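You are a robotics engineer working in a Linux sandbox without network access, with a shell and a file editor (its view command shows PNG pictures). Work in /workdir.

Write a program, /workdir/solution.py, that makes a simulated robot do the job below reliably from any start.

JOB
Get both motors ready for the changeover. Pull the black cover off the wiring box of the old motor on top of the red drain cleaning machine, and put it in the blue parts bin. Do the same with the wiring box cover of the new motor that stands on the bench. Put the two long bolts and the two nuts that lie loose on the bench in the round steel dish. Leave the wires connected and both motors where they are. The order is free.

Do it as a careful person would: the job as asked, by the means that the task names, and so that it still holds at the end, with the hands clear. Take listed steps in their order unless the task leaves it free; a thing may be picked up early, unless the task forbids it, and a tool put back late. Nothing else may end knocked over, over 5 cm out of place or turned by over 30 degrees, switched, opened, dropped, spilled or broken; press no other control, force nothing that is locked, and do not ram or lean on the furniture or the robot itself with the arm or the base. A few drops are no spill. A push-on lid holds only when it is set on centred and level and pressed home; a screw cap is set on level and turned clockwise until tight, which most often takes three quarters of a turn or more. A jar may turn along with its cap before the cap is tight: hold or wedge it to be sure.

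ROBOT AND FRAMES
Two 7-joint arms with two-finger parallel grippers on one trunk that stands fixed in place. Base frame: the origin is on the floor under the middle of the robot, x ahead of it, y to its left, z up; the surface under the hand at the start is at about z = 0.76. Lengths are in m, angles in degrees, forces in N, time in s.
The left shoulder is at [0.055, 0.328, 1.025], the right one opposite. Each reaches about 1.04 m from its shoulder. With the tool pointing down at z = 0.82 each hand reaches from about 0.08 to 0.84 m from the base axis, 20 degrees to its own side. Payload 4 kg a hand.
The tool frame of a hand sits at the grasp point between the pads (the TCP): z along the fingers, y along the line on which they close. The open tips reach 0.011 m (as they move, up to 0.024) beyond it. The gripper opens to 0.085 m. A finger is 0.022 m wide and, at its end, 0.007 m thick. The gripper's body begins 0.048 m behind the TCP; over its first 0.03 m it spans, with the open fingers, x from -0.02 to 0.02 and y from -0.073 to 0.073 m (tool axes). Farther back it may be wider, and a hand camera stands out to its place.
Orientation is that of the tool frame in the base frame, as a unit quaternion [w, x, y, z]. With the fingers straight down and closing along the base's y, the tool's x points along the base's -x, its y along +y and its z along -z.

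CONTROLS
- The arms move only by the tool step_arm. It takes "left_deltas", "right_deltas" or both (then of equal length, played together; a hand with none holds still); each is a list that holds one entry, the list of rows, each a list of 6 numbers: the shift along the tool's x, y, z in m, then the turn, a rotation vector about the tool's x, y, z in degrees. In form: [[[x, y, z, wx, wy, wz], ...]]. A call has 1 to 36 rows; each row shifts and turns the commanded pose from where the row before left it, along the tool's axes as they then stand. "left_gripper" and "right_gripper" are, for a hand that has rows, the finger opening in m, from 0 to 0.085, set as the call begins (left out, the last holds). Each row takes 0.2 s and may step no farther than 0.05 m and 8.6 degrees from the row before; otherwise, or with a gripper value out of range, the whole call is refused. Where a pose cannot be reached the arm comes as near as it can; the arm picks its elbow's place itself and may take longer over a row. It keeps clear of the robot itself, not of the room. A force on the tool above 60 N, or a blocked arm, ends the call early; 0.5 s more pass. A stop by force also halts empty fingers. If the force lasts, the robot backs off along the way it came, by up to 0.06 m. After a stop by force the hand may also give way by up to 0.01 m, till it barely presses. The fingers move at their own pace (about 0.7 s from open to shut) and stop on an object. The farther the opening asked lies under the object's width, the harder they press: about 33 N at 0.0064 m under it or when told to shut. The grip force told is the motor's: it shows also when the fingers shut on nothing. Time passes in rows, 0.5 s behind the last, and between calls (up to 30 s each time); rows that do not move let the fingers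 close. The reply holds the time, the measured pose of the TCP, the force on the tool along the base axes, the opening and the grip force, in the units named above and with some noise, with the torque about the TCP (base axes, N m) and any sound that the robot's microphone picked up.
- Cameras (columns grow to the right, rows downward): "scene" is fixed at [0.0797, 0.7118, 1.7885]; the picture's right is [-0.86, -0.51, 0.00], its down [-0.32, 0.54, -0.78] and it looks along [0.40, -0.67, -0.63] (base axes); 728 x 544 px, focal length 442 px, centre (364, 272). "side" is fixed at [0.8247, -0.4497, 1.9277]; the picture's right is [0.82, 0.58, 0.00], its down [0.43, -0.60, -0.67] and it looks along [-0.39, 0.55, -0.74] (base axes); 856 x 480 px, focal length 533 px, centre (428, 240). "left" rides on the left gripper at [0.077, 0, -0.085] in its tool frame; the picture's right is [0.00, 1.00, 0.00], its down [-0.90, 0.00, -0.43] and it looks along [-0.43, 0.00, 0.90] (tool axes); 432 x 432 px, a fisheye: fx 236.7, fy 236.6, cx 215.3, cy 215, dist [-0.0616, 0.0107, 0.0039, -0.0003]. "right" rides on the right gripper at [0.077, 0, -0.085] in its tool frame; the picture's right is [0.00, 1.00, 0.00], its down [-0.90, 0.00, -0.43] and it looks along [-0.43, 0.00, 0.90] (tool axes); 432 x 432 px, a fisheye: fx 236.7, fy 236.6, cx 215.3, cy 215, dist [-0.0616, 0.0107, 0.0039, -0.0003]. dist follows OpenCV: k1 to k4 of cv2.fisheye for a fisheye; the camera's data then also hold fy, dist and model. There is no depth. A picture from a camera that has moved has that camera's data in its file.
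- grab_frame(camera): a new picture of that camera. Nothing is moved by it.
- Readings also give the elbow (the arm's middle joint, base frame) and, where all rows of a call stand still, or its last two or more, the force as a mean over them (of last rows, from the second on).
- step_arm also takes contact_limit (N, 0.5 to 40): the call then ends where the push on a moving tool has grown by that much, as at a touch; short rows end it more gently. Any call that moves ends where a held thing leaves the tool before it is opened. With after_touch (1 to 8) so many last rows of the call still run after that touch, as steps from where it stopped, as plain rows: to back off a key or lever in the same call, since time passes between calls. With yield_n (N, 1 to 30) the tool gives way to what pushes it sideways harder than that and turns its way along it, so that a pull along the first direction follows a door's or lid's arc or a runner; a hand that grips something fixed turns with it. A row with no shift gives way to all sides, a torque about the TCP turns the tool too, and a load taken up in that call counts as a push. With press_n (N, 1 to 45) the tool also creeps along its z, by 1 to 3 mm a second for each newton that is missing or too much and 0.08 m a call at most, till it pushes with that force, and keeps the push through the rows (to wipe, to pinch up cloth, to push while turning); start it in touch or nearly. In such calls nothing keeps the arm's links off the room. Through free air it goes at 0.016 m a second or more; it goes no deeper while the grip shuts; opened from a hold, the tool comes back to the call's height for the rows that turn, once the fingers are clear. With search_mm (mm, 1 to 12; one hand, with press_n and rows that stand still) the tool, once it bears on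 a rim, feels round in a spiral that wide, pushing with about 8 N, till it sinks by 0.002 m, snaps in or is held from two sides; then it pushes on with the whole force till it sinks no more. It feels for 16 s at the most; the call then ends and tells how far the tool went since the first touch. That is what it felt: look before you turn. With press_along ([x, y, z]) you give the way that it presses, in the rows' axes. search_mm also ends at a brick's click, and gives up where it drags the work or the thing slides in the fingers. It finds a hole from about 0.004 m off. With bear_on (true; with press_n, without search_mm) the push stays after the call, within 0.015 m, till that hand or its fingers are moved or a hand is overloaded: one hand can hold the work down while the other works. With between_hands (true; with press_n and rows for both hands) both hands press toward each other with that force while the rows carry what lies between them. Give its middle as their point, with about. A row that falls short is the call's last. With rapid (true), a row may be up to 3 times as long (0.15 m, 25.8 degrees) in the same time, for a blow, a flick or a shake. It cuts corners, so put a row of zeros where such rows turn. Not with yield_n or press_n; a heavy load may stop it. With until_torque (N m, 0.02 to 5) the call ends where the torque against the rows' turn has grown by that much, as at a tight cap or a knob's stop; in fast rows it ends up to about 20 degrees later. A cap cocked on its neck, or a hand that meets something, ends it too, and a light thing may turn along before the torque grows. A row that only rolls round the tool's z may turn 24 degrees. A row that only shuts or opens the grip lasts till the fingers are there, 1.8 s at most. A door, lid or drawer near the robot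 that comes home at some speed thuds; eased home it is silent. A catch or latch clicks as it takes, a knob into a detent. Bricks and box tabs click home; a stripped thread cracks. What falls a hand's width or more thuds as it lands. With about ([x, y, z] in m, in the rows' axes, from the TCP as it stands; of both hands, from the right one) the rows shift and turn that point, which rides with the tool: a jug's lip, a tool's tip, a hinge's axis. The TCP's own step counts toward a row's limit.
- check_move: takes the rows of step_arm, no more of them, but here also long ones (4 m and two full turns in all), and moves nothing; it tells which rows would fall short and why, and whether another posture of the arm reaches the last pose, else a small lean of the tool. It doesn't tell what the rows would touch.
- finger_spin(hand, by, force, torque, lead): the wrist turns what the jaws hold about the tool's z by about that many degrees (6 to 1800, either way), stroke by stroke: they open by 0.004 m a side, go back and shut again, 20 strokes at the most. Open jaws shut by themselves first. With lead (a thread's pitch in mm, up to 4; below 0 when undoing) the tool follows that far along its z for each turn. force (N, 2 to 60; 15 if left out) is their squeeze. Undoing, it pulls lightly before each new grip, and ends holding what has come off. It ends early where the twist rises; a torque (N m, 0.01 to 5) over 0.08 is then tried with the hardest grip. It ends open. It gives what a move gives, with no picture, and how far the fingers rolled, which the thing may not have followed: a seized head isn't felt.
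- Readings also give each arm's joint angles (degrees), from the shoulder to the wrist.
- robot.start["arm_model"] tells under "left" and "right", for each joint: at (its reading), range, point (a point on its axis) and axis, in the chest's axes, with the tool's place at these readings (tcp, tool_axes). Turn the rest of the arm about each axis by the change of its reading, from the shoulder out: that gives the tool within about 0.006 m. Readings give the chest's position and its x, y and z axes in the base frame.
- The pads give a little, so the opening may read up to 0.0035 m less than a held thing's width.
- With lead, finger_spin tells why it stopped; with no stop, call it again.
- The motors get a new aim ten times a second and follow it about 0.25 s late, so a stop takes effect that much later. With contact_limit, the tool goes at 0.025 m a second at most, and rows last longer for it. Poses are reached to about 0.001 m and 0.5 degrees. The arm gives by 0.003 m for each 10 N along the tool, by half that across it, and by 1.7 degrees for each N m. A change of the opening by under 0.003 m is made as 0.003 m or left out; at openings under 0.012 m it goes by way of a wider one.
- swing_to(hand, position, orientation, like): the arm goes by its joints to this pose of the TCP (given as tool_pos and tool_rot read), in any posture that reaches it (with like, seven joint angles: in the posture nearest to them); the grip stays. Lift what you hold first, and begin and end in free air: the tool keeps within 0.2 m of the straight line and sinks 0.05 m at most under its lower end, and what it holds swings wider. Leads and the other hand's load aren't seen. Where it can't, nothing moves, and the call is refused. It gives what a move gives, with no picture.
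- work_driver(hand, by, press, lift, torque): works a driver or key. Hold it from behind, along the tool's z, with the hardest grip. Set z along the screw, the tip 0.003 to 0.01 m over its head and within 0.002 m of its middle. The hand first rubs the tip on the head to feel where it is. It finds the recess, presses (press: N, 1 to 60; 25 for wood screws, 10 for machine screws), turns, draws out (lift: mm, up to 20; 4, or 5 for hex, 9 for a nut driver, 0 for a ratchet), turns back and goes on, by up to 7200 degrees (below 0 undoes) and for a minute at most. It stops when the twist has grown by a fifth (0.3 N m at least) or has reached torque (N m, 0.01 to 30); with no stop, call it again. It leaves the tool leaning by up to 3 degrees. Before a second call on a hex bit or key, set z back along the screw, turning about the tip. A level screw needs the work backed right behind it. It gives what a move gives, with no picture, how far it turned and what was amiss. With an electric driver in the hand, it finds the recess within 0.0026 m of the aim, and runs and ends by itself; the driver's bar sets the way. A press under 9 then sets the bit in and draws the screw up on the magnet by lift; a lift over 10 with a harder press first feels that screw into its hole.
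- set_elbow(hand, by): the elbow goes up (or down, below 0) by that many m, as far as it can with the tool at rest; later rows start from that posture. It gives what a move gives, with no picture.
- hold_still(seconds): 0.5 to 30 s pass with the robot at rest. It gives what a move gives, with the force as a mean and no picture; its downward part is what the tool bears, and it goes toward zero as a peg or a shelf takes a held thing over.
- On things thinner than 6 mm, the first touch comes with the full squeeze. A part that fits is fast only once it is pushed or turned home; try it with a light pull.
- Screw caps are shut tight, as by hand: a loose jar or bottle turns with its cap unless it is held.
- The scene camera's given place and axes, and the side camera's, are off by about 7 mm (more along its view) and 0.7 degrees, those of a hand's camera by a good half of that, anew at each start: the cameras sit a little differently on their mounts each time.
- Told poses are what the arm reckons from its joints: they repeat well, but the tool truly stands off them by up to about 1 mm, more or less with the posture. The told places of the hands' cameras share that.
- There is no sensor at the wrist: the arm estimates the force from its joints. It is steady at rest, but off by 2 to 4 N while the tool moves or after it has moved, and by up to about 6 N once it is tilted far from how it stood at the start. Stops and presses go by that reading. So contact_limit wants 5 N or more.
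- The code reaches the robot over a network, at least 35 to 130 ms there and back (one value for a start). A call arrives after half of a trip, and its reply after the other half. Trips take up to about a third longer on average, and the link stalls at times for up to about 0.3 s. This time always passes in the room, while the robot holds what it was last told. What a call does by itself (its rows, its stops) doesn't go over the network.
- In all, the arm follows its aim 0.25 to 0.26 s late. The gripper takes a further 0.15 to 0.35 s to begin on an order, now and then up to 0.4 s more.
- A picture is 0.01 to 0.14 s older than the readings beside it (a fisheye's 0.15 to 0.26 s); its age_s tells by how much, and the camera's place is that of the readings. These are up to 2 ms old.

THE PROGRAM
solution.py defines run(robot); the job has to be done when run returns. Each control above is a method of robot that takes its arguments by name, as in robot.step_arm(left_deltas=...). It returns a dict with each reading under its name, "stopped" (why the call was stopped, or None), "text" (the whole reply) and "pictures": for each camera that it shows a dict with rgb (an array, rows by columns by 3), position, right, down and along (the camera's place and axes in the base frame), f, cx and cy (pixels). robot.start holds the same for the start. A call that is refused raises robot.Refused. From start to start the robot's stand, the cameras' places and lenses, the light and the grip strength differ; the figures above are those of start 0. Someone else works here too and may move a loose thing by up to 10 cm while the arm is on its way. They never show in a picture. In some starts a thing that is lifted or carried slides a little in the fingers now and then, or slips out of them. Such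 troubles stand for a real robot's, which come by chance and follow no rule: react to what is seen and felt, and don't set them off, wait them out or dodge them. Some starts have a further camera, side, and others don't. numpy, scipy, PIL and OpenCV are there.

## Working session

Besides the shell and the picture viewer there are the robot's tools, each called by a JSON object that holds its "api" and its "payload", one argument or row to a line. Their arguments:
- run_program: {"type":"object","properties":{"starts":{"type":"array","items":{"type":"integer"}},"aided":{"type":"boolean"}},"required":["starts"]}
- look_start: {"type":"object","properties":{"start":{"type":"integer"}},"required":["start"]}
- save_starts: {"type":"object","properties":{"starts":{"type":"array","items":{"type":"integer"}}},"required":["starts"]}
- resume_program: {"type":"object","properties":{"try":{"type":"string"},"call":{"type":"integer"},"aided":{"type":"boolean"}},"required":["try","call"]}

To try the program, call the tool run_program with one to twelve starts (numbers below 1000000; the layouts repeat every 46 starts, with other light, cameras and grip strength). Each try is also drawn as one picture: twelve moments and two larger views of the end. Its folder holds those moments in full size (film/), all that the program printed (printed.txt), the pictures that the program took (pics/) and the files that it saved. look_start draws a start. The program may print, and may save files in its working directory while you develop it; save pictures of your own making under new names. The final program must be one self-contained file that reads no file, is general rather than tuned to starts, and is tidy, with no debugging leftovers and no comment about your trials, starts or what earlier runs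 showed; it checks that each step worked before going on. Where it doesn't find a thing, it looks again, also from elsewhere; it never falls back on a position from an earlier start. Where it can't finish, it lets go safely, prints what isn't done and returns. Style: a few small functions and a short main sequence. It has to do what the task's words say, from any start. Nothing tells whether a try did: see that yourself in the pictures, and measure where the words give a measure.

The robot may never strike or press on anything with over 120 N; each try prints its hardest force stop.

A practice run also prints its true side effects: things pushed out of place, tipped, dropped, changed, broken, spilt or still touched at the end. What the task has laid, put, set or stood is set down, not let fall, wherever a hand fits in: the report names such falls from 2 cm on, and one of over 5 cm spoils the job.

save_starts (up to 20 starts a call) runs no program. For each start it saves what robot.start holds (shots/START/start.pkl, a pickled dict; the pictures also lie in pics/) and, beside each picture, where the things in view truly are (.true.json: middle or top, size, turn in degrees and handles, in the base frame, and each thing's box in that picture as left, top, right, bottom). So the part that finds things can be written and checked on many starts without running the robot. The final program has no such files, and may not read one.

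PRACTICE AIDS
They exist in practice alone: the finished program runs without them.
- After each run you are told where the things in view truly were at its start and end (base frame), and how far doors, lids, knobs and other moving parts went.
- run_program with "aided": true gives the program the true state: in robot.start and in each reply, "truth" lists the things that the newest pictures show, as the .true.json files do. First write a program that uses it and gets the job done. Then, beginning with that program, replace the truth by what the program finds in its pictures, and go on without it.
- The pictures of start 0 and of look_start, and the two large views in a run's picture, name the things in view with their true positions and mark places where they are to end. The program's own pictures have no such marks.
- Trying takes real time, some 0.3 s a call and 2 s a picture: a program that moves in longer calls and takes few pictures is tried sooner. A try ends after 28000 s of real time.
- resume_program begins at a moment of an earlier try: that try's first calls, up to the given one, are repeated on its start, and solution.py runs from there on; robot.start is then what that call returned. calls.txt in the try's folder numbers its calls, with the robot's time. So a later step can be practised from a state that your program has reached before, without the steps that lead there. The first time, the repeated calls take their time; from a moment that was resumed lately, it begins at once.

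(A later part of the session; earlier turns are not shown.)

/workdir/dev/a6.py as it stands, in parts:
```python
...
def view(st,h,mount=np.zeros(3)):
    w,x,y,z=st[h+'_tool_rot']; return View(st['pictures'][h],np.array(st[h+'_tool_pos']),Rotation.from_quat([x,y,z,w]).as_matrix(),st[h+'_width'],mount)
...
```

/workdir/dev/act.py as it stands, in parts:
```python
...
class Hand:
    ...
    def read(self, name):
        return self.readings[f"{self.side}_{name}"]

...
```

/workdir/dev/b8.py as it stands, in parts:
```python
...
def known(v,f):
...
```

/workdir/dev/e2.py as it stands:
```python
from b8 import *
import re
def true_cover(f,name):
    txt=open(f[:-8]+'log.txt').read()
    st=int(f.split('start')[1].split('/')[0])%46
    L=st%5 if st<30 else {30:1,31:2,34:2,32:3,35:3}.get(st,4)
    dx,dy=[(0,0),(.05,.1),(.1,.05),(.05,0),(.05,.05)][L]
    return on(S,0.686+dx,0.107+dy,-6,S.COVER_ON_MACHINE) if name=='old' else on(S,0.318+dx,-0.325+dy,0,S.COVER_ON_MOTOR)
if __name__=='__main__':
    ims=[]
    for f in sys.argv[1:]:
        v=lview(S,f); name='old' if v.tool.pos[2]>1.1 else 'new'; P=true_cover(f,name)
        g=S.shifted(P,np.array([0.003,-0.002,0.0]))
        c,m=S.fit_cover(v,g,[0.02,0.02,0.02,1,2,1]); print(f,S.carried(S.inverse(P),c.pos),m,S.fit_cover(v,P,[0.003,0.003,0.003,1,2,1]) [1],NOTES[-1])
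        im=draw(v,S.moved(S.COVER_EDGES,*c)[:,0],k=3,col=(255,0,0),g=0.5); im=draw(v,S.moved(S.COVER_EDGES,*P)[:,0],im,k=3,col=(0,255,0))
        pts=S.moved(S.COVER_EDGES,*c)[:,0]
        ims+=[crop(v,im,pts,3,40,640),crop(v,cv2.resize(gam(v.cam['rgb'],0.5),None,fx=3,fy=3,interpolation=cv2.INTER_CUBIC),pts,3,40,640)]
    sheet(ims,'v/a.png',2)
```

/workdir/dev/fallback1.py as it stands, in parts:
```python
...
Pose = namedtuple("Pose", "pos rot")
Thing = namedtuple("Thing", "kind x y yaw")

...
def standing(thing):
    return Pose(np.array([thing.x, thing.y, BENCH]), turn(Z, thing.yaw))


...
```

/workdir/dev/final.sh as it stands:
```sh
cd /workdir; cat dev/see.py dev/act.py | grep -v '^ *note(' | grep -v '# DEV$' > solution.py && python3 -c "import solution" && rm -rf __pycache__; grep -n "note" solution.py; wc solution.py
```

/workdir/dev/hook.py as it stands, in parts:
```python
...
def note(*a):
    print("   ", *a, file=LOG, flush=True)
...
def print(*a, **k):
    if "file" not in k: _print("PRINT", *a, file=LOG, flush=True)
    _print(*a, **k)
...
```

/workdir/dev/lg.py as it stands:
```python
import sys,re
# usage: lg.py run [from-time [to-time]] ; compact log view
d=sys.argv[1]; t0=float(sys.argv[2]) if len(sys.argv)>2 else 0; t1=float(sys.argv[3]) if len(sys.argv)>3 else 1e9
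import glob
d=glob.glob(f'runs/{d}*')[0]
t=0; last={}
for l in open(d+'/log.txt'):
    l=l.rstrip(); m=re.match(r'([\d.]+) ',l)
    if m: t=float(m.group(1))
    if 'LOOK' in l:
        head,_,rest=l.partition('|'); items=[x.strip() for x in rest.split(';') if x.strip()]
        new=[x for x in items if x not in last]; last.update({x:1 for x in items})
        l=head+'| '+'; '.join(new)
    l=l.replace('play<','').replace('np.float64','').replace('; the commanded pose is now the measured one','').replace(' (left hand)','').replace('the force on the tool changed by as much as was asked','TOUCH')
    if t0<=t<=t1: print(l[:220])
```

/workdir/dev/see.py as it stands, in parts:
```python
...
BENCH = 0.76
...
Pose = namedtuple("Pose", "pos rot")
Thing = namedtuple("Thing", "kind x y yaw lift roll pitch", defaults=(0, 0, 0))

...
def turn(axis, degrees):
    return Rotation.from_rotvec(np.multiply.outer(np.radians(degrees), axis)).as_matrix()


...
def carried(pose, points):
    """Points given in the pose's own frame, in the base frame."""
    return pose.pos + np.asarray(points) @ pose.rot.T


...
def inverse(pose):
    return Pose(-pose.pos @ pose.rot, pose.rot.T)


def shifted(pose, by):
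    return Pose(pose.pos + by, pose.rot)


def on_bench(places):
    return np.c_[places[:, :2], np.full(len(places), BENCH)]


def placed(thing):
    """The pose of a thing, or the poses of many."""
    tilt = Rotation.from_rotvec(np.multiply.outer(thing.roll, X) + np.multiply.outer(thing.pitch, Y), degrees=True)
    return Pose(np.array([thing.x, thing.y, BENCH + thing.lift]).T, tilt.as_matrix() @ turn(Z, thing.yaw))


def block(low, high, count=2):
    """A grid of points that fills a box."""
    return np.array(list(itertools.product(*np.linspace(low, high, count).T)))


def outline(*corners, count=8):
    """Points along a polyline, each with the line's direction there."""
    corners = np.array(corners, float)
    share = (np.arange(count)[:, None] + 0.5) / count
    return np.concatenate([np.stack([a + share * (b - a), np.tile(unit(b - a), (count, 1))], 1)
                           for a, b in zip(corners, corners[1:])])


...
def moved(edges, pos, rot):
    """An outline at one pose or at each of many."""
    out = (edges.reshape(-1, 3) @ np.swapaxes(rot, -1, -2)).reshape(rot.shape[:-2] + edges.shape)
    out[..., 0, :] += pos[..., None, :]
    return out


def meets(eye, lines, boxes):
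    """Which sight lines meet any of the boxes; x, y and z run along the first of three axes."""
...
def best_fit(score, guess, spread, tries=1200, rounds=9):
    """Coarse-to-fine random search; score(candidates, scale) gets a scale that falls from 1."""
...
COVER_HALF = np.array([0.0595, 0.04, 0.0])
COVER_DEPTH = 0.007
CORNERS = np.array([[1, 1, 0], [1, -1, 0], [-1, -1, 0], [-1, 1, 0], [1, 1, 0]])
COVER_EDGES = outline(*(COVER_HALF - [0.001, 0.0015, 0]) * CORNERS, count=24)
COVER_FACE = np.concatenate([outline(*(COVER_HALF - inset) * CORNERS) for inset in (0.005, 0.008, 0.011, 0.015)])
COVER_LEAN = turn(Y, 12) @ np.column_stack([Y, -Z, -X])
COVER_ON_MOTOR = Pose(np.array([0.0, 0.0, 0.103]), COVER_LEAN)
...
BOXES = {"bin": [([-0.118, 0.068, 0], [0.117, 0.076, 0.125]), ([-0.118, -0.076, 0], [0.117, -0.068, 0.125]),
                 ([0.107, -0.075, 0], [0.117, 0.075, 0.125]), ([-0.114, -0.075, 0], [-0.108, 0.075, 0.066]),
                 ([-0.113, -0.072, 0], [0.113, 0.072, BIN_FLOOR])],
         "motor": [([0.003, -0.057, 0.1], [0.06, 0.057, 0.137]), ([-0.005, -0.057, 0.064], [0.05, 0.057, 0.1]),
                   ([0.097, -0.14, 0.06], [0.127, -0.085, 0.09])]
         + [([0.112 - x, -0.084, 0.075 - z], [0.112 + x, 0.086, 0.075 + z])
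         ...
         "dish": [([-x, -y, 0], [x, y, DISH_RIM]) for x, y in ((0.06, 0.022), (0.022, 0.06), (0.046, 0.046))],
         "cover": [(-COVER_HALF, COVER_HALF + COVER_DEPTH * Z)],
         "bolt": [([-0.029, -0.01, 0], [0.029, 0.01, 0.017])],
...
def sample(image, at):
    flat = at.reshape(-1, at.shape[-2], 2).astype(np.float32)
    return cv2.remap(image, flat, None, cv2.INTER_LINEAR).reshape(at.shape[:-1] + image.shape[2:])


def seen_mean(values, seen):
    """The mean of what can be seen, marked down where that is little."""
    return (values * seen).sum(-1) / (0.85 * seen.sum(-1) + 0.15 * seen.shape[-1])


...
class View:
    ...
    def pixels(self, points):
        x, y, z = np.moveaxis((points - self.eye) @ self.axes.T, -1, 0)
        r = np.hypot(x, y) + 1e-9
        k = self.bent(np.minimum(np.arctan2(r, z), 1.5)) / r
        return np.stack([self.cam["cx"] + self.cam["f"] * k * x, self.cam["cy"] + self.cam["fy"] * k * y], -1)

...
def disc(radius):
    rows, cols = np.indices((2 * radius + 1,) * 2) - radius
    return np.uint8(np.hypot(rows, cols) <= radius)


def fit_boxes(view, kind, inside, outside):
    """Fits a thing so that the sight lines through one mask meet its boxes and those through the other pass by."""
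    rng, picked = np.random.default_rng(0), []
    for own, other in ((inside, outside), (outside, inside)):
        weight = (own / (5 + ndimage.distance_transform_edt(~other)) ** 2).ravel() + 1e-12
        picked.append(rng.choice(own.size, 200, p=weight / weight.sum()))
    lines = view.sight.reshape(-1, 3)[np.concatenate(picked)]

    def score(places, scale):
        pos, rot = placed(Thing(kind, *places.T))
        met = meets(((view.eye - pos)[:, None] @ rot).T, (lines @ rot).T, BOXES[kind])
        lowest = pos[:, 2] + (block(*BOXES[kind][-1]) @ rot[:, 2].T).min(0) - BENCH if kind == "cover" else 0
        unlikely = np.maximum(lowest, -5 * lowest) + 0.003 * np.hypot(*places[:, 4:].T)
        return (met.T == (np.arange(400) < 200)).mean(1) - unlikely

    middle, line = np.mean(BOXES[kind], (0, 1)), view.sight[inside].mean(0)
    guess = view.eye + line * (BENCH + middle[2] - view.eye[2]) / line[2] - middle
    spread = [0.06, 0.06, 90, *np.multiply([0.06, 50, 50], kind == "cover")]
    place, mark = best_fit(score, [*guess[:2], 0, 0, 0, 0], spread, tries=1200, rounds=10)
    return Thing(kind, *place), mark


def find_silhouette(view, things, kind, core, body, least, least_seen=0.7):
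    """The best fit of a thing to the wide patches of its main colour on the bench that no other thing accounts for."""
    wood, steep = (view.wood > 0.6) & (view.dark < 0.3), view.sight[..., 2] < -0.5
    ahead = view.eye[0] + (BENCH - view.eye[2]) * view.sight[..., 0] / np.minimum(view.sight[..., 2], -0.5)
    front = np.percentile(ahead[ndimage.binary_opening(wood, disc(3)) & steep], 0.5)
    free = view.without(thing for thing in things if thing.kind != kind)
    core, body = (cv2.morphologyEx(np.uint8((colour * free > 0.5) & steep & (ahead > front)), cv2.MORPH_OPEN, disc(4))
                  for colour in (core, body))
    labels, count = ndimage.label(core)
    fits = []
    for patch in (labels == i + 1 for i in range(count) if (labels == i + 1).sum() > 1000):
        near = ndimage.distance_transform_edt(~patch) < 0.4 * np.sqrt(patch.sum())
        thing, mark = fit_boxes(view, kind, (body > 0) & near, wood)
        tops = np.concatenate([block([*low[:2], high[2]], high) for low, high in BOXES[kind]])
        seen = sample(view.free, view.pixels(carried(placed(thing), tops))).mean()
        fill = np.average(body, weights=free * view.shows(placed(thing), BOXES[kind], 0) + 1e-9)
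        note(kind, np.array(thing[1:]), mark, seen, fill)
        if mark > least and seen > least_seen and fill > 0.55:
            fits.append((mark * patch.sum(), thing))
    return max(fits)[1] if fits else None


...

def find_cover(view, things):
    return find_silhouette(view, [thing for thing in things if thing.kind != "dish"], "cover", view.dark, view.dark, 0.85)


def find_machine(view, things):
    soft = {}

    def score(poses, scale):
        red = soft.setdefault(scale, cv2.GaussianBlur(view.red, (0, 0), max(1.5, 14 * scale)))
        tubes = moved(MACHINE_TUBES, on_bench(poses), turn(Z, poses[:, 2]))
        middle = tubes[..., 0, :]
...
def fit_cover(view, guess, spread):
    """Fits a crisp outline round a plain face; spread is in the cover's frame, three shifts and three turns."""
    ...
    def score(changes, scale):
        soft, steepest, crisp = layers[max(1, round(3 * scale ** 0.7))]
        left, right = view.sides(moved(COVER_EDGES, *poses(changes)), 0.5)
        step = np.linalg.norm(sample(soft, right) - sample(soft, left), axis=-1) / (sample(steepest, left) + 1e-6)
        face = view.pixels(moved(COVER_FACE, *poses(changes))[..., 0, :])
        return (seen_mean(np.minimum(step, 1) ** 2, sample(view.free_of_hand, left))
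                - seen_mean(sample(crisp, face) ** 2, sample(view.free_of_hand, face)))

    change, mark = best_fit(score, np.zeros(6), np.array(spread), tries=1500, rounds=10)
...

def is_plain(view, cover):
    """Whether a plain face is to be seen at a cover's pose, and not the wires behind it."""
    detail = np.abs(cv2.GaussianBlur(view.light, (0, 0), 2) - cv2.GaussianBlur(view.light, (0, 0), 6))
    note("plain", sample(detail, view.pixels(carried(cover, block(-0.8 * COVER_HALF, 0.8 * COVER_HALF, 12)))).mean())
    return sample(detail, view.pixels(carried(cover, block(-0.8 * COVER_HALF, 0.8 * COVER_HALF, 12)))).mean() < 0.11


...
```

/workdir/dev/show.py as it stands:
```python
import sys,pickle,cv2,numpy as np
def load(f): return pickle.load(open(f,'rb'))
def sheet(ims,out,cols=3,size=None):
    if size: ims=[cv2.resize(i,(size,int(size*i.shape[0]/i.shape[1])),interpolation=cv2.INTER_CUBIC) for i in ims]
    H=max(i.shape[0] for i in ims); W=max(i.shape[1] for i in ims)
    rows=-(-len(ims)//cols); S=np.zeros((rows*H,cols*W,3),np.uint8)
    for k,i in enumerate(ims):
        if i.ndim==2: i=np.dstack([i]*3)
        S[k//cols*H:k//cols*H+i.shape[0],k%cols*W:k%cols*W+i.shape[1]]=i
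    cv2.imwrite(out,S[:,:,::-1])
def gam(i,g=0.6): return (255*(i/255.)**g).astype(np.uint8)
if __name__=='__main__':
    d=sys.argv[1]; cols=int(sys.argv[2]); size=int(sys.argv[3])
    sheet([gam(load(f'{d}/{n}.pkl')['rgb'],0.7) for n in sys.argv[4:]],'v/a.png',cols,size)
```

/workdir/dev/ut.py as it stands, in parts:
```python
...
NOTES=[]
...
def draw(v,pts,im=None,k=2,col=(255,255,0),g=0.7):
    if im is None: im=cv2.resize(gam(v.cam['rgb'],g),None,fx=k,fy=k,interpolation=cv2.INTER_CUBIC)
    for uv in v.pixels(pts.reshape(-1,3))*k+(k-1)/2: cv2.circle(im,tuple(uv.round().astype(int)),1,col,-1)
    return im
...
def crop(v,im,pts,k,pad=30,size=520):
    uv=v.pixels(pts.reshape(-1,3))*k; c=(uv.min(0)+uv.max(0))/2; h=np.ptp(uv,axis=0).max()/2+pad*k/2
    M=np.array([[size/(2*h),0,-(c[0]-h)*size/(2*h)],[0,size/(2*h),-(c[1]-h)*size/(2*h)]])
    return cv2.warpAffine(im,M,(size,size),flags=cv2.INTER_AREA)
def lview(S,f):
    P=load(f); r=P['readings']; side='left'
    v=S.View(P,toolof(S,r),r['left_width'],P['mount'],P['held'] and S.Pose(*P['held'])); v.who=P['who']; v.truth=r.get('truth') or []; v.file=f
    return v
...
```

View /workdir/v/a.png

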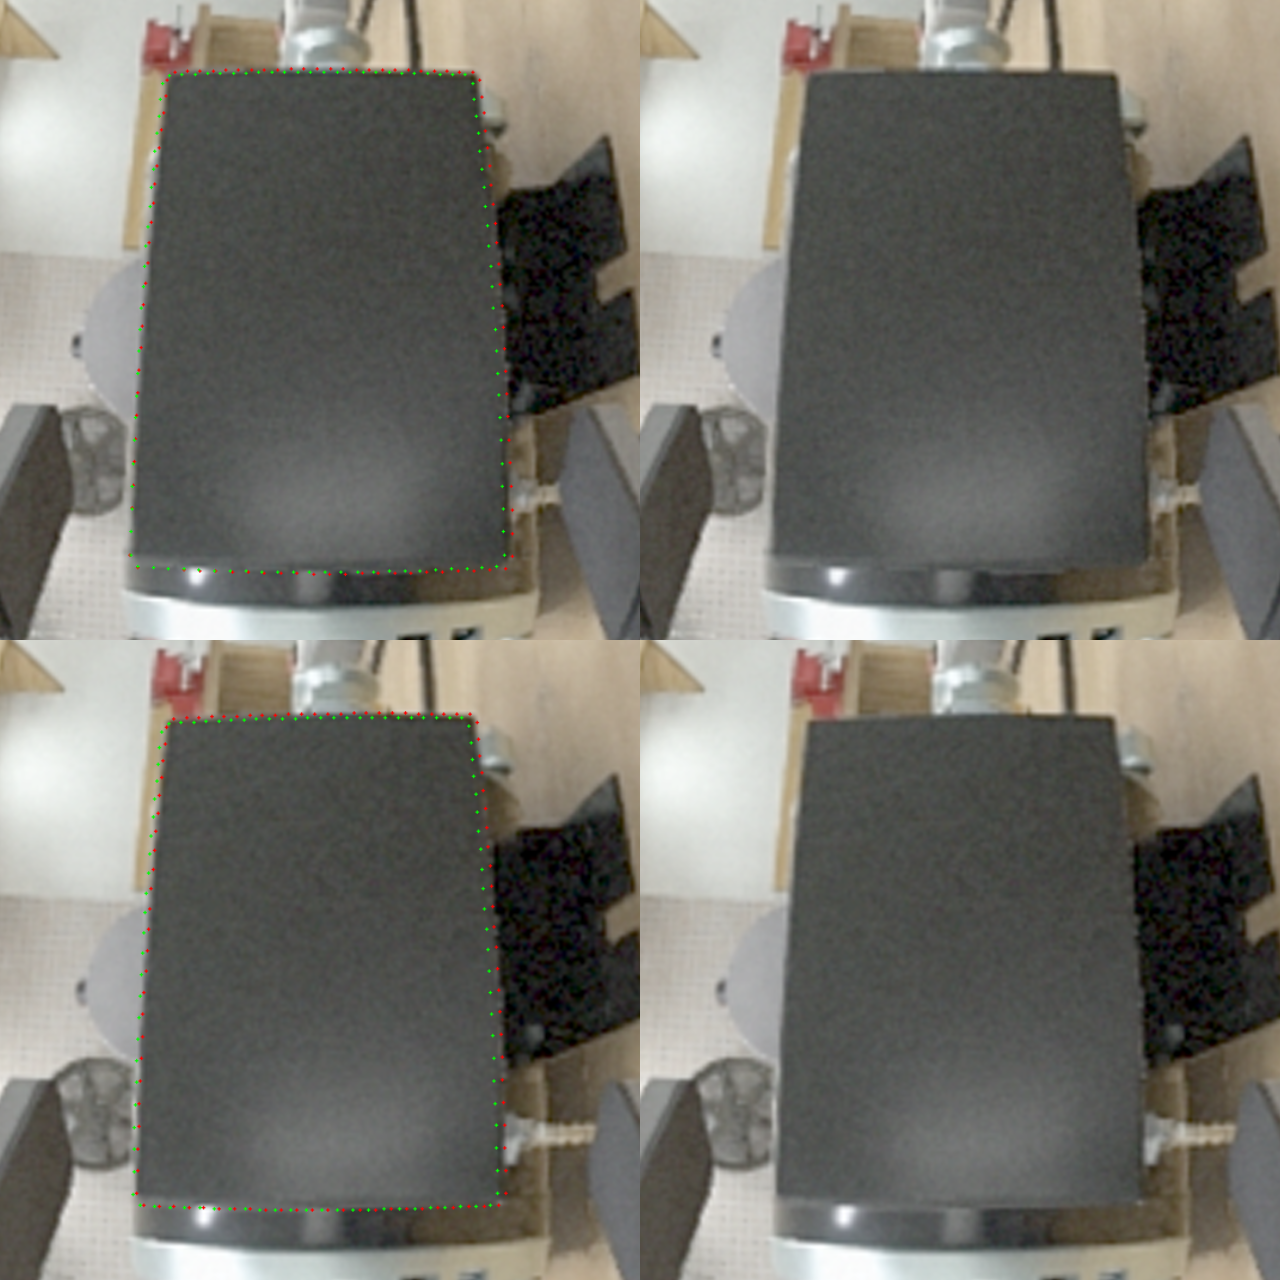

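```bash
cd /workdir; python3 dev/lg.py 022_start15 205 221 | cut -c1-200; cat > dev/e3.py <<'E'
from e2 import *
ims=[]
f='runs/022_start15/p025.pkl'
v=lview(S,f); P=true_cover(f,'new')
g=S.Pose(S.carried(P,[0.0088-0.002,0.0035,0.0124+0.002]),P.rot@S.Rotation.from_rotvec([-0.7,-1.5,0],degrees=True).as_matrix())
c,m=S.fit_cover(v,g,np.array([0.02,0.02,0.02,1,2,1])*0.3); print(S.carried(S.inverse(P),c.pos),m)
im=draw(v,S.moved(S.COVER_EDGES,*c)[:,0],k=3,col=(255,0,0),g=0.5); im=draw(v,S.moved(S.COVER_FACE,*c)[:,0],im,k=3,col=(0,255,0))
pts=S.moved(S.COVER_EDGES,*c)[:,0]
sheet([crop(v,im,pts,3,40,640),cv2.resize(gam(v.cam['rgb']),(640,640))],'v/a.png',2)
E
python3 dev/e3.py
```

```text
205.9 go<travel<survey<loose_parts<stow_parts [0.3395 0.2995 1.0504] w 0.0853 0.1 F [-1.4, -2.7, 2.0] q [ 39  -1  59 112 -23  78 116]
    LOOK p022 survey<loose_parts<stow_parts | 
    bin [ 0.3686  0.2004 -0.4741  0.      0.      0.    ] 1.0 1.0 0.9569182305938724
    dish [ 0.339  -0.1187] (0.81, 0.91)
    parts []
210.7 go<go_home [0.3705 0.2999 1.1305] w 0.0853 0.1 F [-1.3, -1.6, 1.1] q [41 -2 34 92  1 89 -6]
212.9 swing<tried<go_home [0.4003 0.12   1.1304] w 0.0853 0.0 F [-1.5, 0.4, 1.1] q [ 74  16  58  79 -13  92  13]
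215.6 go<travel<search<pull_cover<tried [ 0.3407 -0.1803  1.0504] w 0.0853 0.1 F [-1.9, -2.6, 2.2] q [ 76  25  34  82 -36  62  57]
    LOOK p023 search<pull_cover<tried | 
    motor [ 0.3168 -0.3261 -0.5528  0.      0.      0.    ] 0.8925 1.0 0.9374562642047125
220.6 go<pull_cover<tried [ 0.2781 -0.2388  1.0113] w 0.0853 0.1 F [0.2, -2.7, 2.7] q [101  38  15 125 -47 -62  88]
[0.008 0.005 0.015] 0.522769
```

View /workdir/v/a.png

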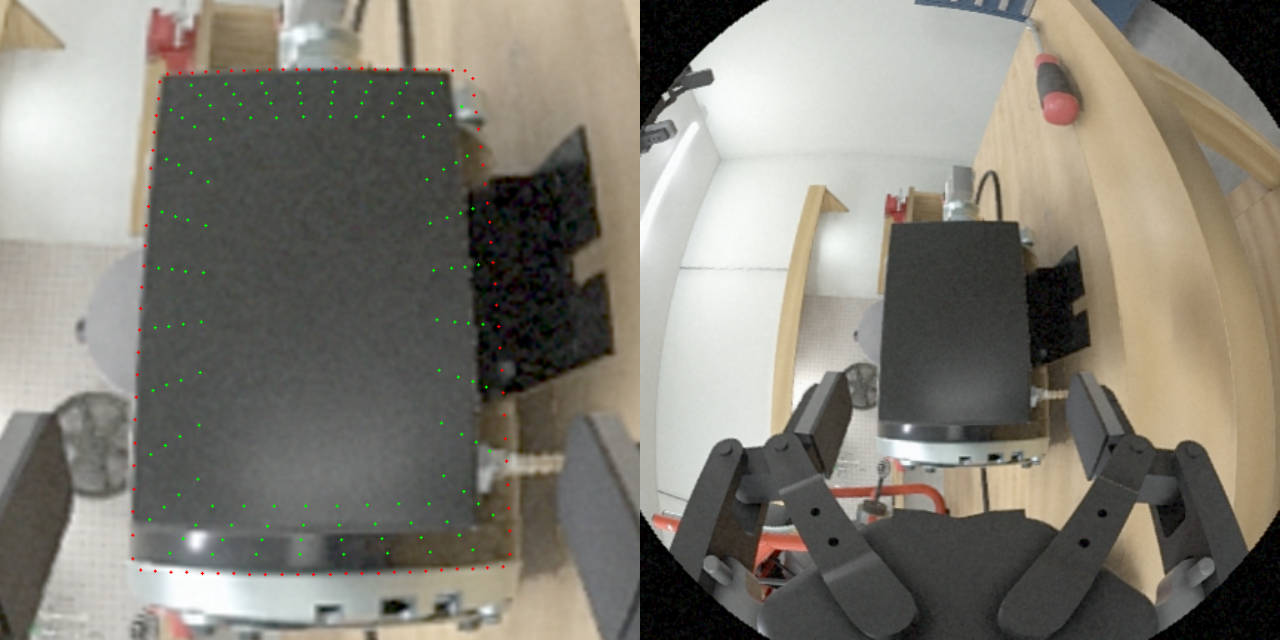

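```bash
cd /workdir; cat > dev/e4.py <<'E'
from e2 import *
from scipy.spatial.transform import Rotation
from see import sample, moved, seen_mean, disc, Pose, carried, best_fit, outline, COVER_HALF, CORNERS, COVER_EDGES
def make(view,guess,var):
    layers = {}
    for blur in (1, 2, 3):
        soft = cv2.GaussianBlur(np.float32(view.cam["rgb"]), (0, 0), blur)
        slope = np.sqrt(np.sum(np.square(np.gradient(soft, axis=(0, 1))), (0, 3)))
        steepest = cv2.dilate(slope, disc(int(1.5 * blur + 1))) + 3 / blur
        layers[blur] = soft, steepest, slope / steepest
    insets=(0.005, 0.008, 0.011, 0.015) if var==0 else (0.005,0.007,0.009,0.011,0.013,0.015)
    FACE=np.concatenate([outline(*(COVER_HALF - inset) * CORNERS) for inset in insets])
    def poses(changes):
        turns = Rotation.from_rotvec(changes[..., 3:], degrees=True).as_matrix()
        return Pose(carried(guess, changes[..., :3]), guess.rot @ turns)
    def score(changes, scale):
        soft, steepest, crisp = layers[max(1, round(3 * scale ** 0.7))]
        left, right = view.sides(moved(COVER_EDGES, *poses(changes)), 0.5)
        step = np.linalg.norm(sample(soft, right) - sample(soft, left), axis=-1) / (sample(steepest, left) + 1e-6)
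        face = view.pixels(moved(FACE, *poses(changes))[..., 0, :])
        e=np.minimum(step, 1) ** 2; fr=sample(view.free_of_hand, left); c=sample(crisp, face) ** 2; ff=sample(view.free_of_hand, face)
        if var==0: return seen_mean(e,fr)-seen_mean(c,ff)
        c=(c*ff).reshape(len(changes),len(insets),-1).max(1).mean(1)
        if var==1: return seen_mean(e,fr)-c
        if var==2:
            sides=seen_mean(e.reshape(len(e),4,-1),fr.reshape(len(e),4,-1))
            return 0.7*sides.mean(1)+0.3*sides.min(1)-c
        if var==3: return seen_mean(e,fr)-1.5*c
    return score
def one(f):
    v=lview(S,f); name='old' if v.tool.pos[2]>1.1 else 'new'; P=true_cover(f,name)
    if not S.is_plain(v,P): return None
    out=[]
    for var in VARS:
        sc=make(v,P,var)
        t,m=best_fit(sc,[0,0,0.003,0,0,0],np.array([0.004,0.004,0.004,1,2,1]),tries=400,rounds=9)
        def ex(ch,s): return sc(ch,s)-np.where((np.abs(ch[:,:3]-t[:3])/[0.008,0.004,0.007]).max(1)<1,1,0)-(np.abs(ch[:,:3]).max(1)>0.03)
        b,mb=best_fit(ex,np.zeros(6),np.array([0.02,0.02,0.02,1,2,1]),tries=1500,rounds=9)
        out.append([m,m-mb,*t[:3]*1000,*b[:3]*1000])
    return f[5:-4],name,np.array(out)
VARS=[int(a) for a in sys.argv[1].split(',')]
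if __name__=='__main__':
    fs=[];
    for d in sorted(glob.glob('runs/0[12]*')):
        if d<'runs/013': continue
        ff=[f for f in sorted(glob.glob(d+'/p[0-9]*.pkl')) if 'take_cover<pull' in load(f)['who']]
        fs+=ff[::2]
    R=[r for r in Pool(2).map(one,fs) if r]; pickle.dump(R,open('v/e4.pkl','wb'))
    A=np.array([r[2] for r in R]); print(len(R))
    for i,var in enumerate(VARS):
        print('var',var,'mark min',A[:,i,0].min().round(2),'margins',np.sort(A[:,i,1])[:8].round(2),'median',np.median(A[:,i,1]).round(2))
        for nm in ('old','new'):
            B=np.array([r[2][i] for r in R if r[1]==nm]); print('   ',nm,'err mean',B[:,2:5].mean(0).round(1),'std',B[:,2:5].std(0).round(1),'max',np.abs(B[:,2:5]-B[:,2:5].mean(0)).max(0).round(1))
        for k in np.argsort(A[:,i,1])[:4]: print('     ',R[k][0],R[k][1],A[k,i].round(2))
E
time python3 dev/e4.py 0,1,2,3
```

```text
52
var 0 mark min 0.42 margins [0.02 0.05 0.05 0.11 0.11 0.12 0.12 0.13] median 0.16
    old err mean [2.  0.3 3.9] std [1.4 0.7 1. ] max [3.4 2.  2.5]
    new err mean [-1.4  1.   2.4] std [1.  1.3 1.2] max [2.5 2.8 2.8]
      022_start15/p024 new [ 0.5   0.02  0.2   1.08  2.75  8.23  3.53 13.87]
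      020_start15/p012 new [0.52 0.05 1.15 0.93 1.85 6.95 2.49 8.94]
      015_start1/p024 old [ 0.42  0.05  1.25  0.51  6.4  -1.23 -1.09 -0.63]
      013_start1/p032 old [ 0.44  0.11  0.95  0.04  4.87 -3.11 -1.64 -2.72]
var 1 mark min 0.33 margins [0.11 0.11 0.11 0.11 0.12 0.12 0.12 0.12] median 0.15
    old err mean [1.7 0.3 3.4] std [1.3 0.8 0.8] max [3.  1.7 2.1]
    new err mean [-1.4  1.1  2.4] std [1.1 1.3 1.1] max [2.5 2.7 2.6]
      018_start15/p024 old [  0.38   0.11   1.3   -0.09   2.81 -13.22  -6.21 -20.56]
      020_start23/p006 old [  0.33   0.11   1.41  -0.9    3.7  -15.62  -7.37 -20.05]
      020_start15/p006 old [  0.36   0.11   3.29  -0.1    4.39 -16.09  -6.42 -23.17]
      022_start19/p046 old [  0.37   0.11   2.48   0.15   3.24 -15.21  -5.88 -20.03]
var 2 mark min 0.28 margins [0.09 0.11 0.14 0.14 0.14 0.15 0.15 0.15] median 0.19
    old err mean [2.3 0.2 4.1] std [1.4 0.8 1.1] max [3.6 2.1 2.6]
    new err mean [-1.2  1.2  2.4] std [1.  1.3 0.9] max [2.3 2.6 2. ]
      022_start19/p046 old [ 0.31  0.09  1.82  0.63  4.68 -1.37 -0.96 -2.32]
      020_start15/p012 new [ 0.38  0.11  1.08  1.04  1.89  7.3   3.2  10.53]
      018_start18/p026 old [ 0.28  0.14  4.44  0.27  5.23 -0.45 -0.52 -1.78]
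      018_start15/p024 old [  0.31   0.14   4.39  -0.19   4.49 -13.12  -5.95 -20.33]
var 3 mark min 0.25 margins [0.08 0.09 0.1  0.1  0.1  0.1  0.11 0.11] median 0.15
    old err mean [1.5 0.3 3.3] std [1.4 0.8 1. ] max [2.8 1.8 2.1]
    new err mean [-1.3  1.1  2.4] std [1.  1.3 1.1] max [2.4 3.  2.8]
      022_start15/p027 old [  0.3    0.08   3.9   -0.12   4.58 -14.62  -6.83 -23.15]
      022_start19/p046 old [  0.28   0.09   2.32   0.4    3.42 -14.56  -6.47 -21.48]
      020_start23/p006 old [  0.25   0.1    1.38  -0.9    3.71 -14.13  -6.17 -15.47]
      018_start14/p026 old [  0.33   0.1    3.23   0.73   4.   -14.71  -5.31 -20.66]
real	1m5.120s
user	1m52.119s
sys	0m11.419s
```

```bash
cd /workdir; python3 - <<'E'
s=open('dev/see.py').read()
s=s.replace("""COVER_FACE = np.concatenate([outline(*(COVER_HALF - inset) * CORNERS) for inset in (0.005, 0.008, 0.011, 0.015)])
""","""COVER_FACE = np.stack([outline(*(COVER_HALF - inset) * CORNERS)[:, 0] for inset in np.arange(0.005, 0.016, 0.002)], 1)
""")
s=s.replace("""        face = view.pixels(moved(COVER_FACE, *poses(changes))[..., 0, :])
        return (seen_mean(np.minimum(step, 1) ** 2, sample(view.free_of_hand, left))
                - seen_mean(sample(crisp, face) ** 2, sample(view.free_of_hand, face)))
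""","""        face = view.pixels(pos[:, None] + COVER_FACE.reshape(-1, 3) @ rot.transpose(0, 2, 1))
        marred = sample(crisp, face).reshape(-1, *COVER_FACE.shape[:2]).max(2).mean(1)
        far = 2 * np.linalg.norm(changes[:, :3], axis=1)
        return seen_mean(np.minimum(step, 1) ** 2, sample(view.free_of_hand, left)) - marred - far
""")
s=s.replace("layers[blur] = soft, steepest, slope / steepest\n","layers[blur] = soft, steepest, (slope / steepest) ** 2 * view.free_of_hand\n")
s=s.replace("""        left, right = view.sides(moved(COVER_EDGES, *poses(changes)), 0.5)
""","""        pos, rot = poses(changes)
        left, right = view.sides(moved(COVER_EDGES, pos, rot), 0.5)
""")
s=s.replace("""    note("plain", sample(detail, view.pixels(carried(cover, block(-0.8 * COVER_HALF, 0.8 * COVER_HALF, 12)))).mean())
""","")
open('dev/see.py','w').write(s)
E
cat > dev/e5.py <<'E'
from b8 import *
def one(f):
    v=lview(S,f); K=known(v,f); NOTES.clear()
    for k in ('bin','dish','motor'):
        if k not in K:
            r=getattr(S,'find_'+k)(v,list(K.values()))
            if r: K[k]=r
    r=S.find_cover(v,list(K.values()))
    T=[(t['name'][:3],t['centre'],t['yaw'],t.get('tilt')) for t in v.truth if 'box cover' in t['name'] and 'centre' in t and t['centre'][2]<0.85]
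    if r is None: return (f[5:-4],None,T) if T else None
    P=S.placed(r); P=S.shifted(P,0.007*P.rot[:,2])
    c,m=S.fit_cover(v,P,[0.015,0.015,0.03,40,40,6])
    return f[5:-4],np.array(r[1:]),'EDGE',c.pos,np.degrees(np.arccos(c.rot[2,2])).round(),c.rot[:2,2],round(float(m),2),T
if __name__=='__main__':
    fs=[];seen=set()
    for f in sorted(sum((glob.glob(f'runs/{p}*/p[0-9]*.pkl') for p in sys.argv[1:]),[])):
        P=load(f); r=P['readings']
        key=(f[:-8],tuple(np.round(r['left_tool_pos'],2)),str([t['centre'] for t in r.get('truth',[]) if 'box cover' in t['name'] and 'centre' in t]))
        if 'search<pick_cover' in P['who'] and key not in seen: fs.append(f); seen.add(key)
    for r in Pool(2).map(one,fs):
        if r: print(*r)
E
python3 dev/e5.py 018_start17 020 022
```

```text
018_start17/p032 [  0.484   0.098 102.071   0.      0.01    0.135] EDGE [0.483 0.095 0.762] 2.0 [-0.011  0.036] 0.57 [('new', [0.486, 0.096, 0.763], -80.0, 0), ('old', [0.47, 0.244, 0.767], -89.0, 0)]
020_start15/p008 [  0.559  -0.096 -69.915   0.002   0.948   0.191] EDGE [ 0.557 -0.093  0.77 ] 6.0 [-0.101 -0.041] 0.67 [('old', [0.558, -0.095, 0.768], 112.0, 174)]
020_start15/p014 [  0.561  -0.096 -68.721   0.001   0.336  -0.163] EDGE [ 0.557 -0.093  0.77 ] 7.0 [-0.109 -0.046] 0.65 [('old', [0.558, -0.095, 0.768], 112.0, 174)]
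020_start19/p016 None [('old', [0.746, 0.245, 0.78], 86.0, 25)]
020_start19/p031 None [('old', [0.746, 0.245, 0.78], 86.0, 25)]
020_start23/p008 [ 0.626  0.074 91.915  0.005 -0.143  7.73 ] EDGE [0.629 0.078 0.761] 1.0 [-0.022  0.009] 0.66 [('old', [0.63, 0.08, 0.763], 90.0, 0)]
020_start23/p014 [  0.623   0.077 -91.948   0.011  -2.532  11.783] EDGE [0.629 0.078 0.763] 2.0 [-0.011  0.042] 0.68 [('old', [0.63, 0.08, 0.763], 90.0, 0)]
022_start15/p029 [  0.405  -0.076 -38.592   0.004  -2.342  -1.718] EDGE [ 0.406 -0.07   0.78 ] 22.0 [0.238 0.296] 0.47 [('old', [0.406, -0.07, 0.781], 141.0, 27)]
022_start15/p030 [  0.406  -0.074 -39.007   0.009  -1.026  -0.21 ] EDGE [ 0.407 -0.069  0.782] 23.0 [0.277 0.284] 0.49 [('old', [0.407, -0.069, 0.781], 140.0, 26)]
022_start19/p028 [   0.407   -0.096 -110.157    0.      -0.058    0.087] EDGE [ 0.408 -0.089  0.79 ] 22.0 [0.229 0.292] 0.42 [('new', [0.407, -0.088, 0.791], -110.0, 23)]
022_start19/p031 None [('new', [0.632, 0.205, 0.763], -98.0, 0)]
022_start19/p033 [   0.632    0.204 -101.841   -0.       0.092    0.095] EDGE [0.632 0.204 0.763] 2.0 [-0.019  0.023] 0.6 [('new', [0.632, 0.205, 0.763], -98.0, 0)]
022_start19/p034 None [('new', [0.603, 0.153, 0.763], -97.0, 0)]
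022_start19/p036 None [('new', [0.603, 0.153, 0.763], -97.0, 0)]
022_start19/p037 None [('new', [0.603, 0.153, 0.763], -97.0, 0)]
022_start19/p039 None [('new', [0.603, 0.153, 0.763], -97.0, 0)]
022_start19/p048 [ 0.441  0.134  0.774  0.001  0.174 -0.09 ] EDGE [0.443 0.132 0.767] 6.0 [ 0.046 -0.096] 0.65 [('old', [0.443, 0.133, 0.763], -179.0, 0), ('new', [0.37, 0.248, 0.767], -174.0, 180)]
022_start19/p049 [ 0.438  0.104  5.91   0.002 -0.36   0.144] EDGE [0.441 0.103 0.769] 6.0 [ 0.109 -0.029] 0.63 [('old', [0.44, 0.103, 0.763], -174.0, 0), ('new', [0.37, 0.248, 0.767], -174.0, 180)]
022_start19/p050 [0.458 0.062 9.99  0.    0.061 0.064] EDGE [0.461 0.065 0.77 ] 6.0 [0.078 0.077] 0.67 [('old', [0.46, 0.064, 0.763], -170.0, 0), ('new', [0.37, 0.248, 0.767], -174.0, 180)]
```

```bash
cd /workdir; python3 dev/lg.py 022_start19 | grep -A3 -E "LOOK p03[1-9]|LOOK p04[01]" | grep -E "LOOK|cover " | cut -c1-200; python3 dev/show.py runs/022_start19 4 400 p031 p032 p033 p034 p035 p036 p037 p039
```

```text
    LOOK p031 search<pick_cover<tried | new cover [0.632, 0.205, 0.763] -98.0/0
    LOOK p032 search<pick_cover<tried | 
    LOOK p033 search<pick_cover<tried | 
    cover [   0.6306    0.2036 -102.7176    0.002    -0.0446    2.0232] 0.9663195454733483 1.0 0.9071653144705653
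    LOOK p034 search<pick_cover<tried | new cover [0.603, 0.153, 0.763] -97.0/0
    LOOK p035 search<pick_cover<tried | 
    LOOK p036 search<pick_cover<tried | 
    LOOK p037 search<pick_cover<tried | 
    cover [  0.5926   0.1539 -96.4739   0.0151  -0.5462   8.5959] 0.9639922285494031 0.5 0.9709863444859115
    LOOK p038 search<pick_cover<tried | 
    LOOK p039 search<pick_cover<tried | 
PRINT new: no cover is to be seen
    LOOK p040 search<pick_cover<tried | 
    LOOK p041 search<pick_cover<tried | 
    LOOK p042 search<pick_cover<tried | 
    cover [  0.5979   0.1521 -96.9956   0.0039   1.3159   2.896 ] 0.967125796131346 1.0 0.7630786884757704
```

View /workdir/v/a.png

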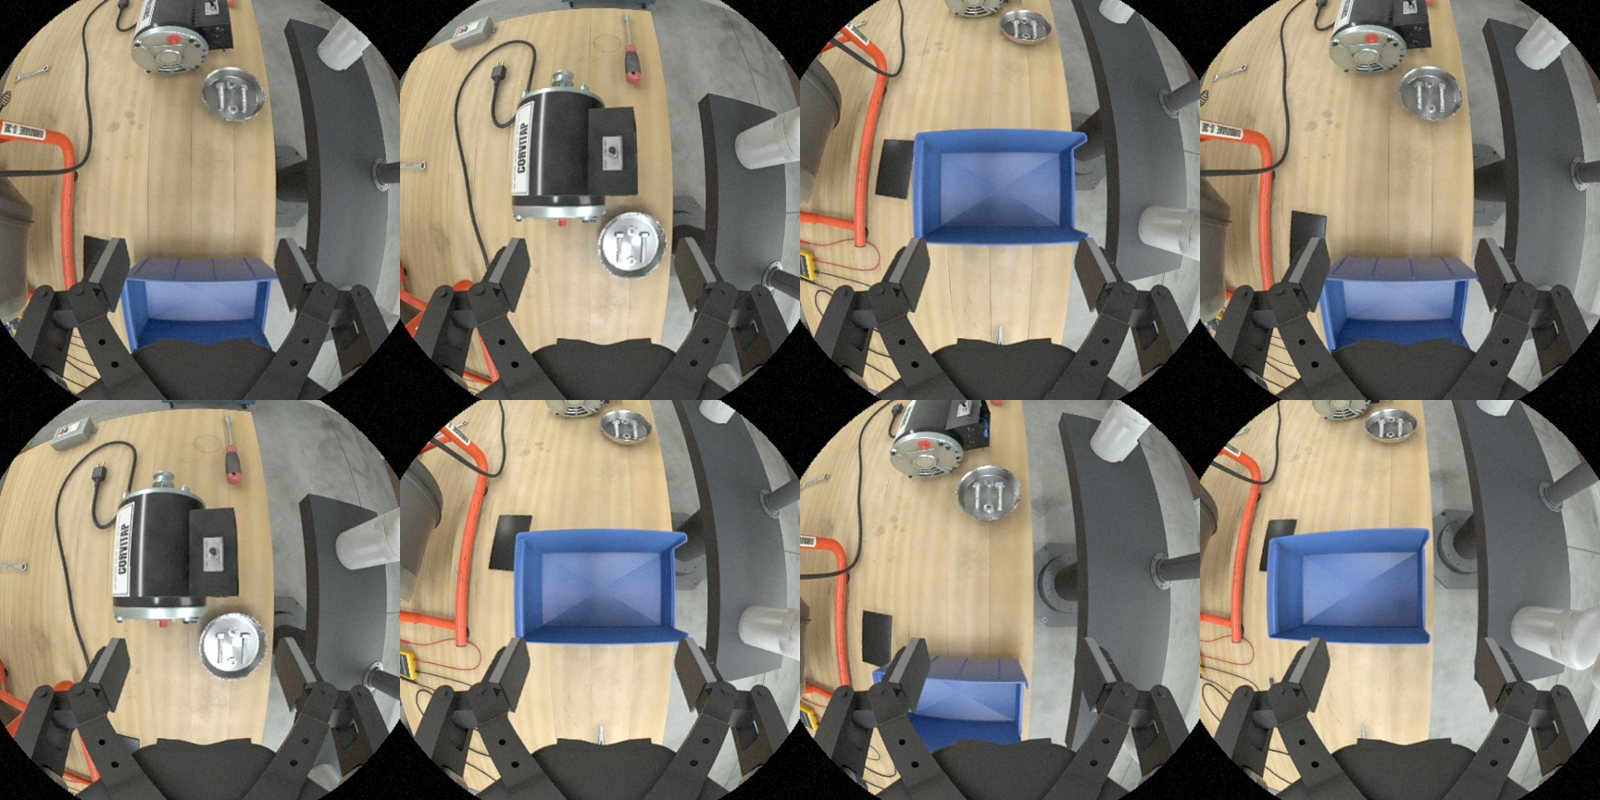

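```bash
cd /workdir; python3 - <<'E'
def sub(s,a,b):
    assert s.count(a)==1,(s.count(a),a)
    return s.replace(a,b)
s=open('dev/see.py').read()
s=sub(s,'''Thing = namedtuple("Thing", "kind x y yaw lift roll pitch", defaults=(0, 0, 0))''','''Thing = namedtuple("Thing", "kind x y yaw")''')
s=sub(s,'''    """The pose of a thing, or the poses of many."""
    tilt = Rotation.from_rotvec(np.multiply.outer(thing.roll, X) + np.multiply.outer(thing.pitch, Y), degrees=True)
    return Pose(np.array([thing.x, thing.y, BENCH + thing.lift]).T, tilt.as_matrix() @ turn(Z, thing.yaw))
''','''    return Pose(np.array([thing.x, thing.y, BENCH]), turn(Z, thing.yaw))
''')
s=sub(s,'''"cover": [(-COVER_HALF, COVER_HALF + COVER_DEPTH * Z)],''','''"cover": [(-COVER_HALF - COVER_DEPTH * Z, COVER_HALF)],''')
s=sub(s,'''        pos, rot = placed(Thing(kind, *places.T))
        met = meets(((view.eye - pos)[:, None] @ rot).T, (lines @ rot).T, BOXES[kind])
        lowest = pos[:, 2] + (block(*BOXES[kind][-1]) @ rot[:, 2].T).min(0) - BENCH if kind == "cover" else 0
        unlikely = np.maximum(lowest, -5 * lowest) + 0.003 * np.hypot(*places[:, 4:].T)
        return (met.T == (np.arange(400) < 200)).mean(1) - unlikely
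''','''        rot = turn(Z, places[:, 2])
        met = meets(((view.eye - on_bench(places))[:, None] @ rot).T, (lines @ rot).T, BOXES[kind])
        return (met.T == (np.arange(400) < 200)).mean(1)
''')
s=sub(s,'''    spread = [0.06, 0.06, 90, *np.multiply([0.06, 50, 50], kind == "cover")]
    place, mark = best_fit(score, [*guess[:2], 0, 0, 0, 0], spread, tries=1200, rounds=10)
''','''    place, mark = best_fit(score, [*guess[:2], 0], [0.06, 0.06, 90], rounds=10)
''')
s=sub(s,"(labels == i + 1).sum() > 1000","(labels == i + 1).sum() > 700")
s=sub(s,'''def find_cover(view, things):
    return find_silhouette(view, [thing for thing in things if thing.kind != "dish"], "cover", view.dark, view.dark, 0.85)


''','')
s=sub(s,'''def is_plain(view, cover):''','''def find_cover(view, things):
    """The pose of a cover that lies on the bench, flat or leaning on something."""
    flat = find_silhouette(view, [thing for thing in things if thing.kind != "dish"], "cover", view.dark, view.dark, 0.75)
    if flat:
        cover, mark = fit_cover(view, shifted(placed(flat), 0.015 * Z), [0.015, 0.015, 0.03, 40, 40, 8])
        return cover if mark > 0.3 and is_plain(view, cover) else None
    return None


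def is_plain(view, cover):''')
open('dev/see.py','w').write(s)
s=open('dev/e5.py').read()
s=s[:s.index("    if r is None")]+'''    N=[np.round(n[2:],2) for n in NOTES if n[0]=='cover']
    if r is None: return (f[5:-4],None,N,T) if T or N else None
    return f[5:-4],r.pos,np.degrees(np.arccos(r.rot[2,2])).round(),N,T
'''+s[s.index("if __name__"):]
open('dev/e5.py','w').write(s)
E
python3 dev/e5.py 018_start17 020 022
```

```text
018_start17/p032 None [array([0.93, 1.  , 0.78]), array([0.56])] [('new', [0.486, 0.096, 0.763], -80.0, 0), ('old', [0.47, 0.244, 0.767], -89.0, 0)]
020_start15/p008 None [array([0.99, 1.  , 0.95]), array([0.66])] [('old', [0.558, -0.095, 0.768], 112.0, 174)]
020_start15/p014 None [array([1.  , 1.  , 0.94]), array([0.64])] [('old', [0.558, -0.095, 0.768], 112.0, 174)]
020_start19/p016 None [] [('old', [0.746, 0.245, 0.78], 86.0, 25)]
020_start19/p031 None [] [('old', [0.746, 0.245, 0.78], 86.0, 25)]
020_start23/p008 None [array([0.96, 0.91, 0.9 ]), array([0.66])] [('old', [0.63, 0.08, 0.763], 90.0, 0)]
020_start23/p014 None [array([0.98, 1.  , 0.8 ]), array([0.95, 0.75, 0.89]), array([0.69])] [('old', [0.63, 0.08, 0.763], 90.0, 0)]
022_start15/p029 None [array([0.95, 1.  , 0.88]), array([0.49])] [('old', [0.406, -0.07, 0.781], 141.0, 27)]
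022_start15/p030 None [array([0.96, 1.  , 0.89]), array([0.47])] [('old', [0.407, -0.069, 0.781], 140.0, 26)]
022_start19/p028 [ 0.408 -0.088  0.79 ] 23.0 [array([0.94, 1.  , 0.93]), array([0.43])] [('new', [0.407, -0.088, 0.791], -110.0, 23)]
022_start19/p031 None [] [('new', [0.632, 0.205, 0.763], -98.0, 0)]
022_start19/p033 None [array([0.99, 1.  , 0.93]), array([0.58])] [('new', [0.632, 0.205, 0.763], -98.0, 0)]
022_start19/p034 None [] [('new', [0.603, 0.153, 0.763], -97.0, 0)]
022_start19/p036 None [array([1.  , 1.  , 0.76]), array([0.46])] [('new', [0.603, 0.153, 0.763], -97.0, 0)]
022_start19/p037 None [array([0.98, 0.5 , 0.94])] [('new', [0.603, 0.153, 0.763], -97.0, 0)]
022_start19/p039 None [] [('new', [0.603, 0.153, 0.763], -97.0, 0)]
022_start19/p048 None [array([1.  , 1.  , 0.94]), array([0.64])] [('old', [0.443, 0.133, 0.763], -179.0, 0), ('new', [0.37, 0.248, 0.767], -174.0, 180)]
022_start19/p049 None [array([0.98, 1.  , 0.82]), array([0.63])] [('old', [0.44, 0.103, 0.763], -174.0, 0), ('new', [0.37, 0.248, 0.767], -174.0, 180)]
022_start19/p050 [0.461 0.065 0.772] 7.0 [array([0.98, 1.  , 0.84]), array([0.67])] [('old', [0.46, 0.064, 0.763], -170.0, 0), ('new', [0.37, 0.248, 0.767], -174.0, 180)]
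```

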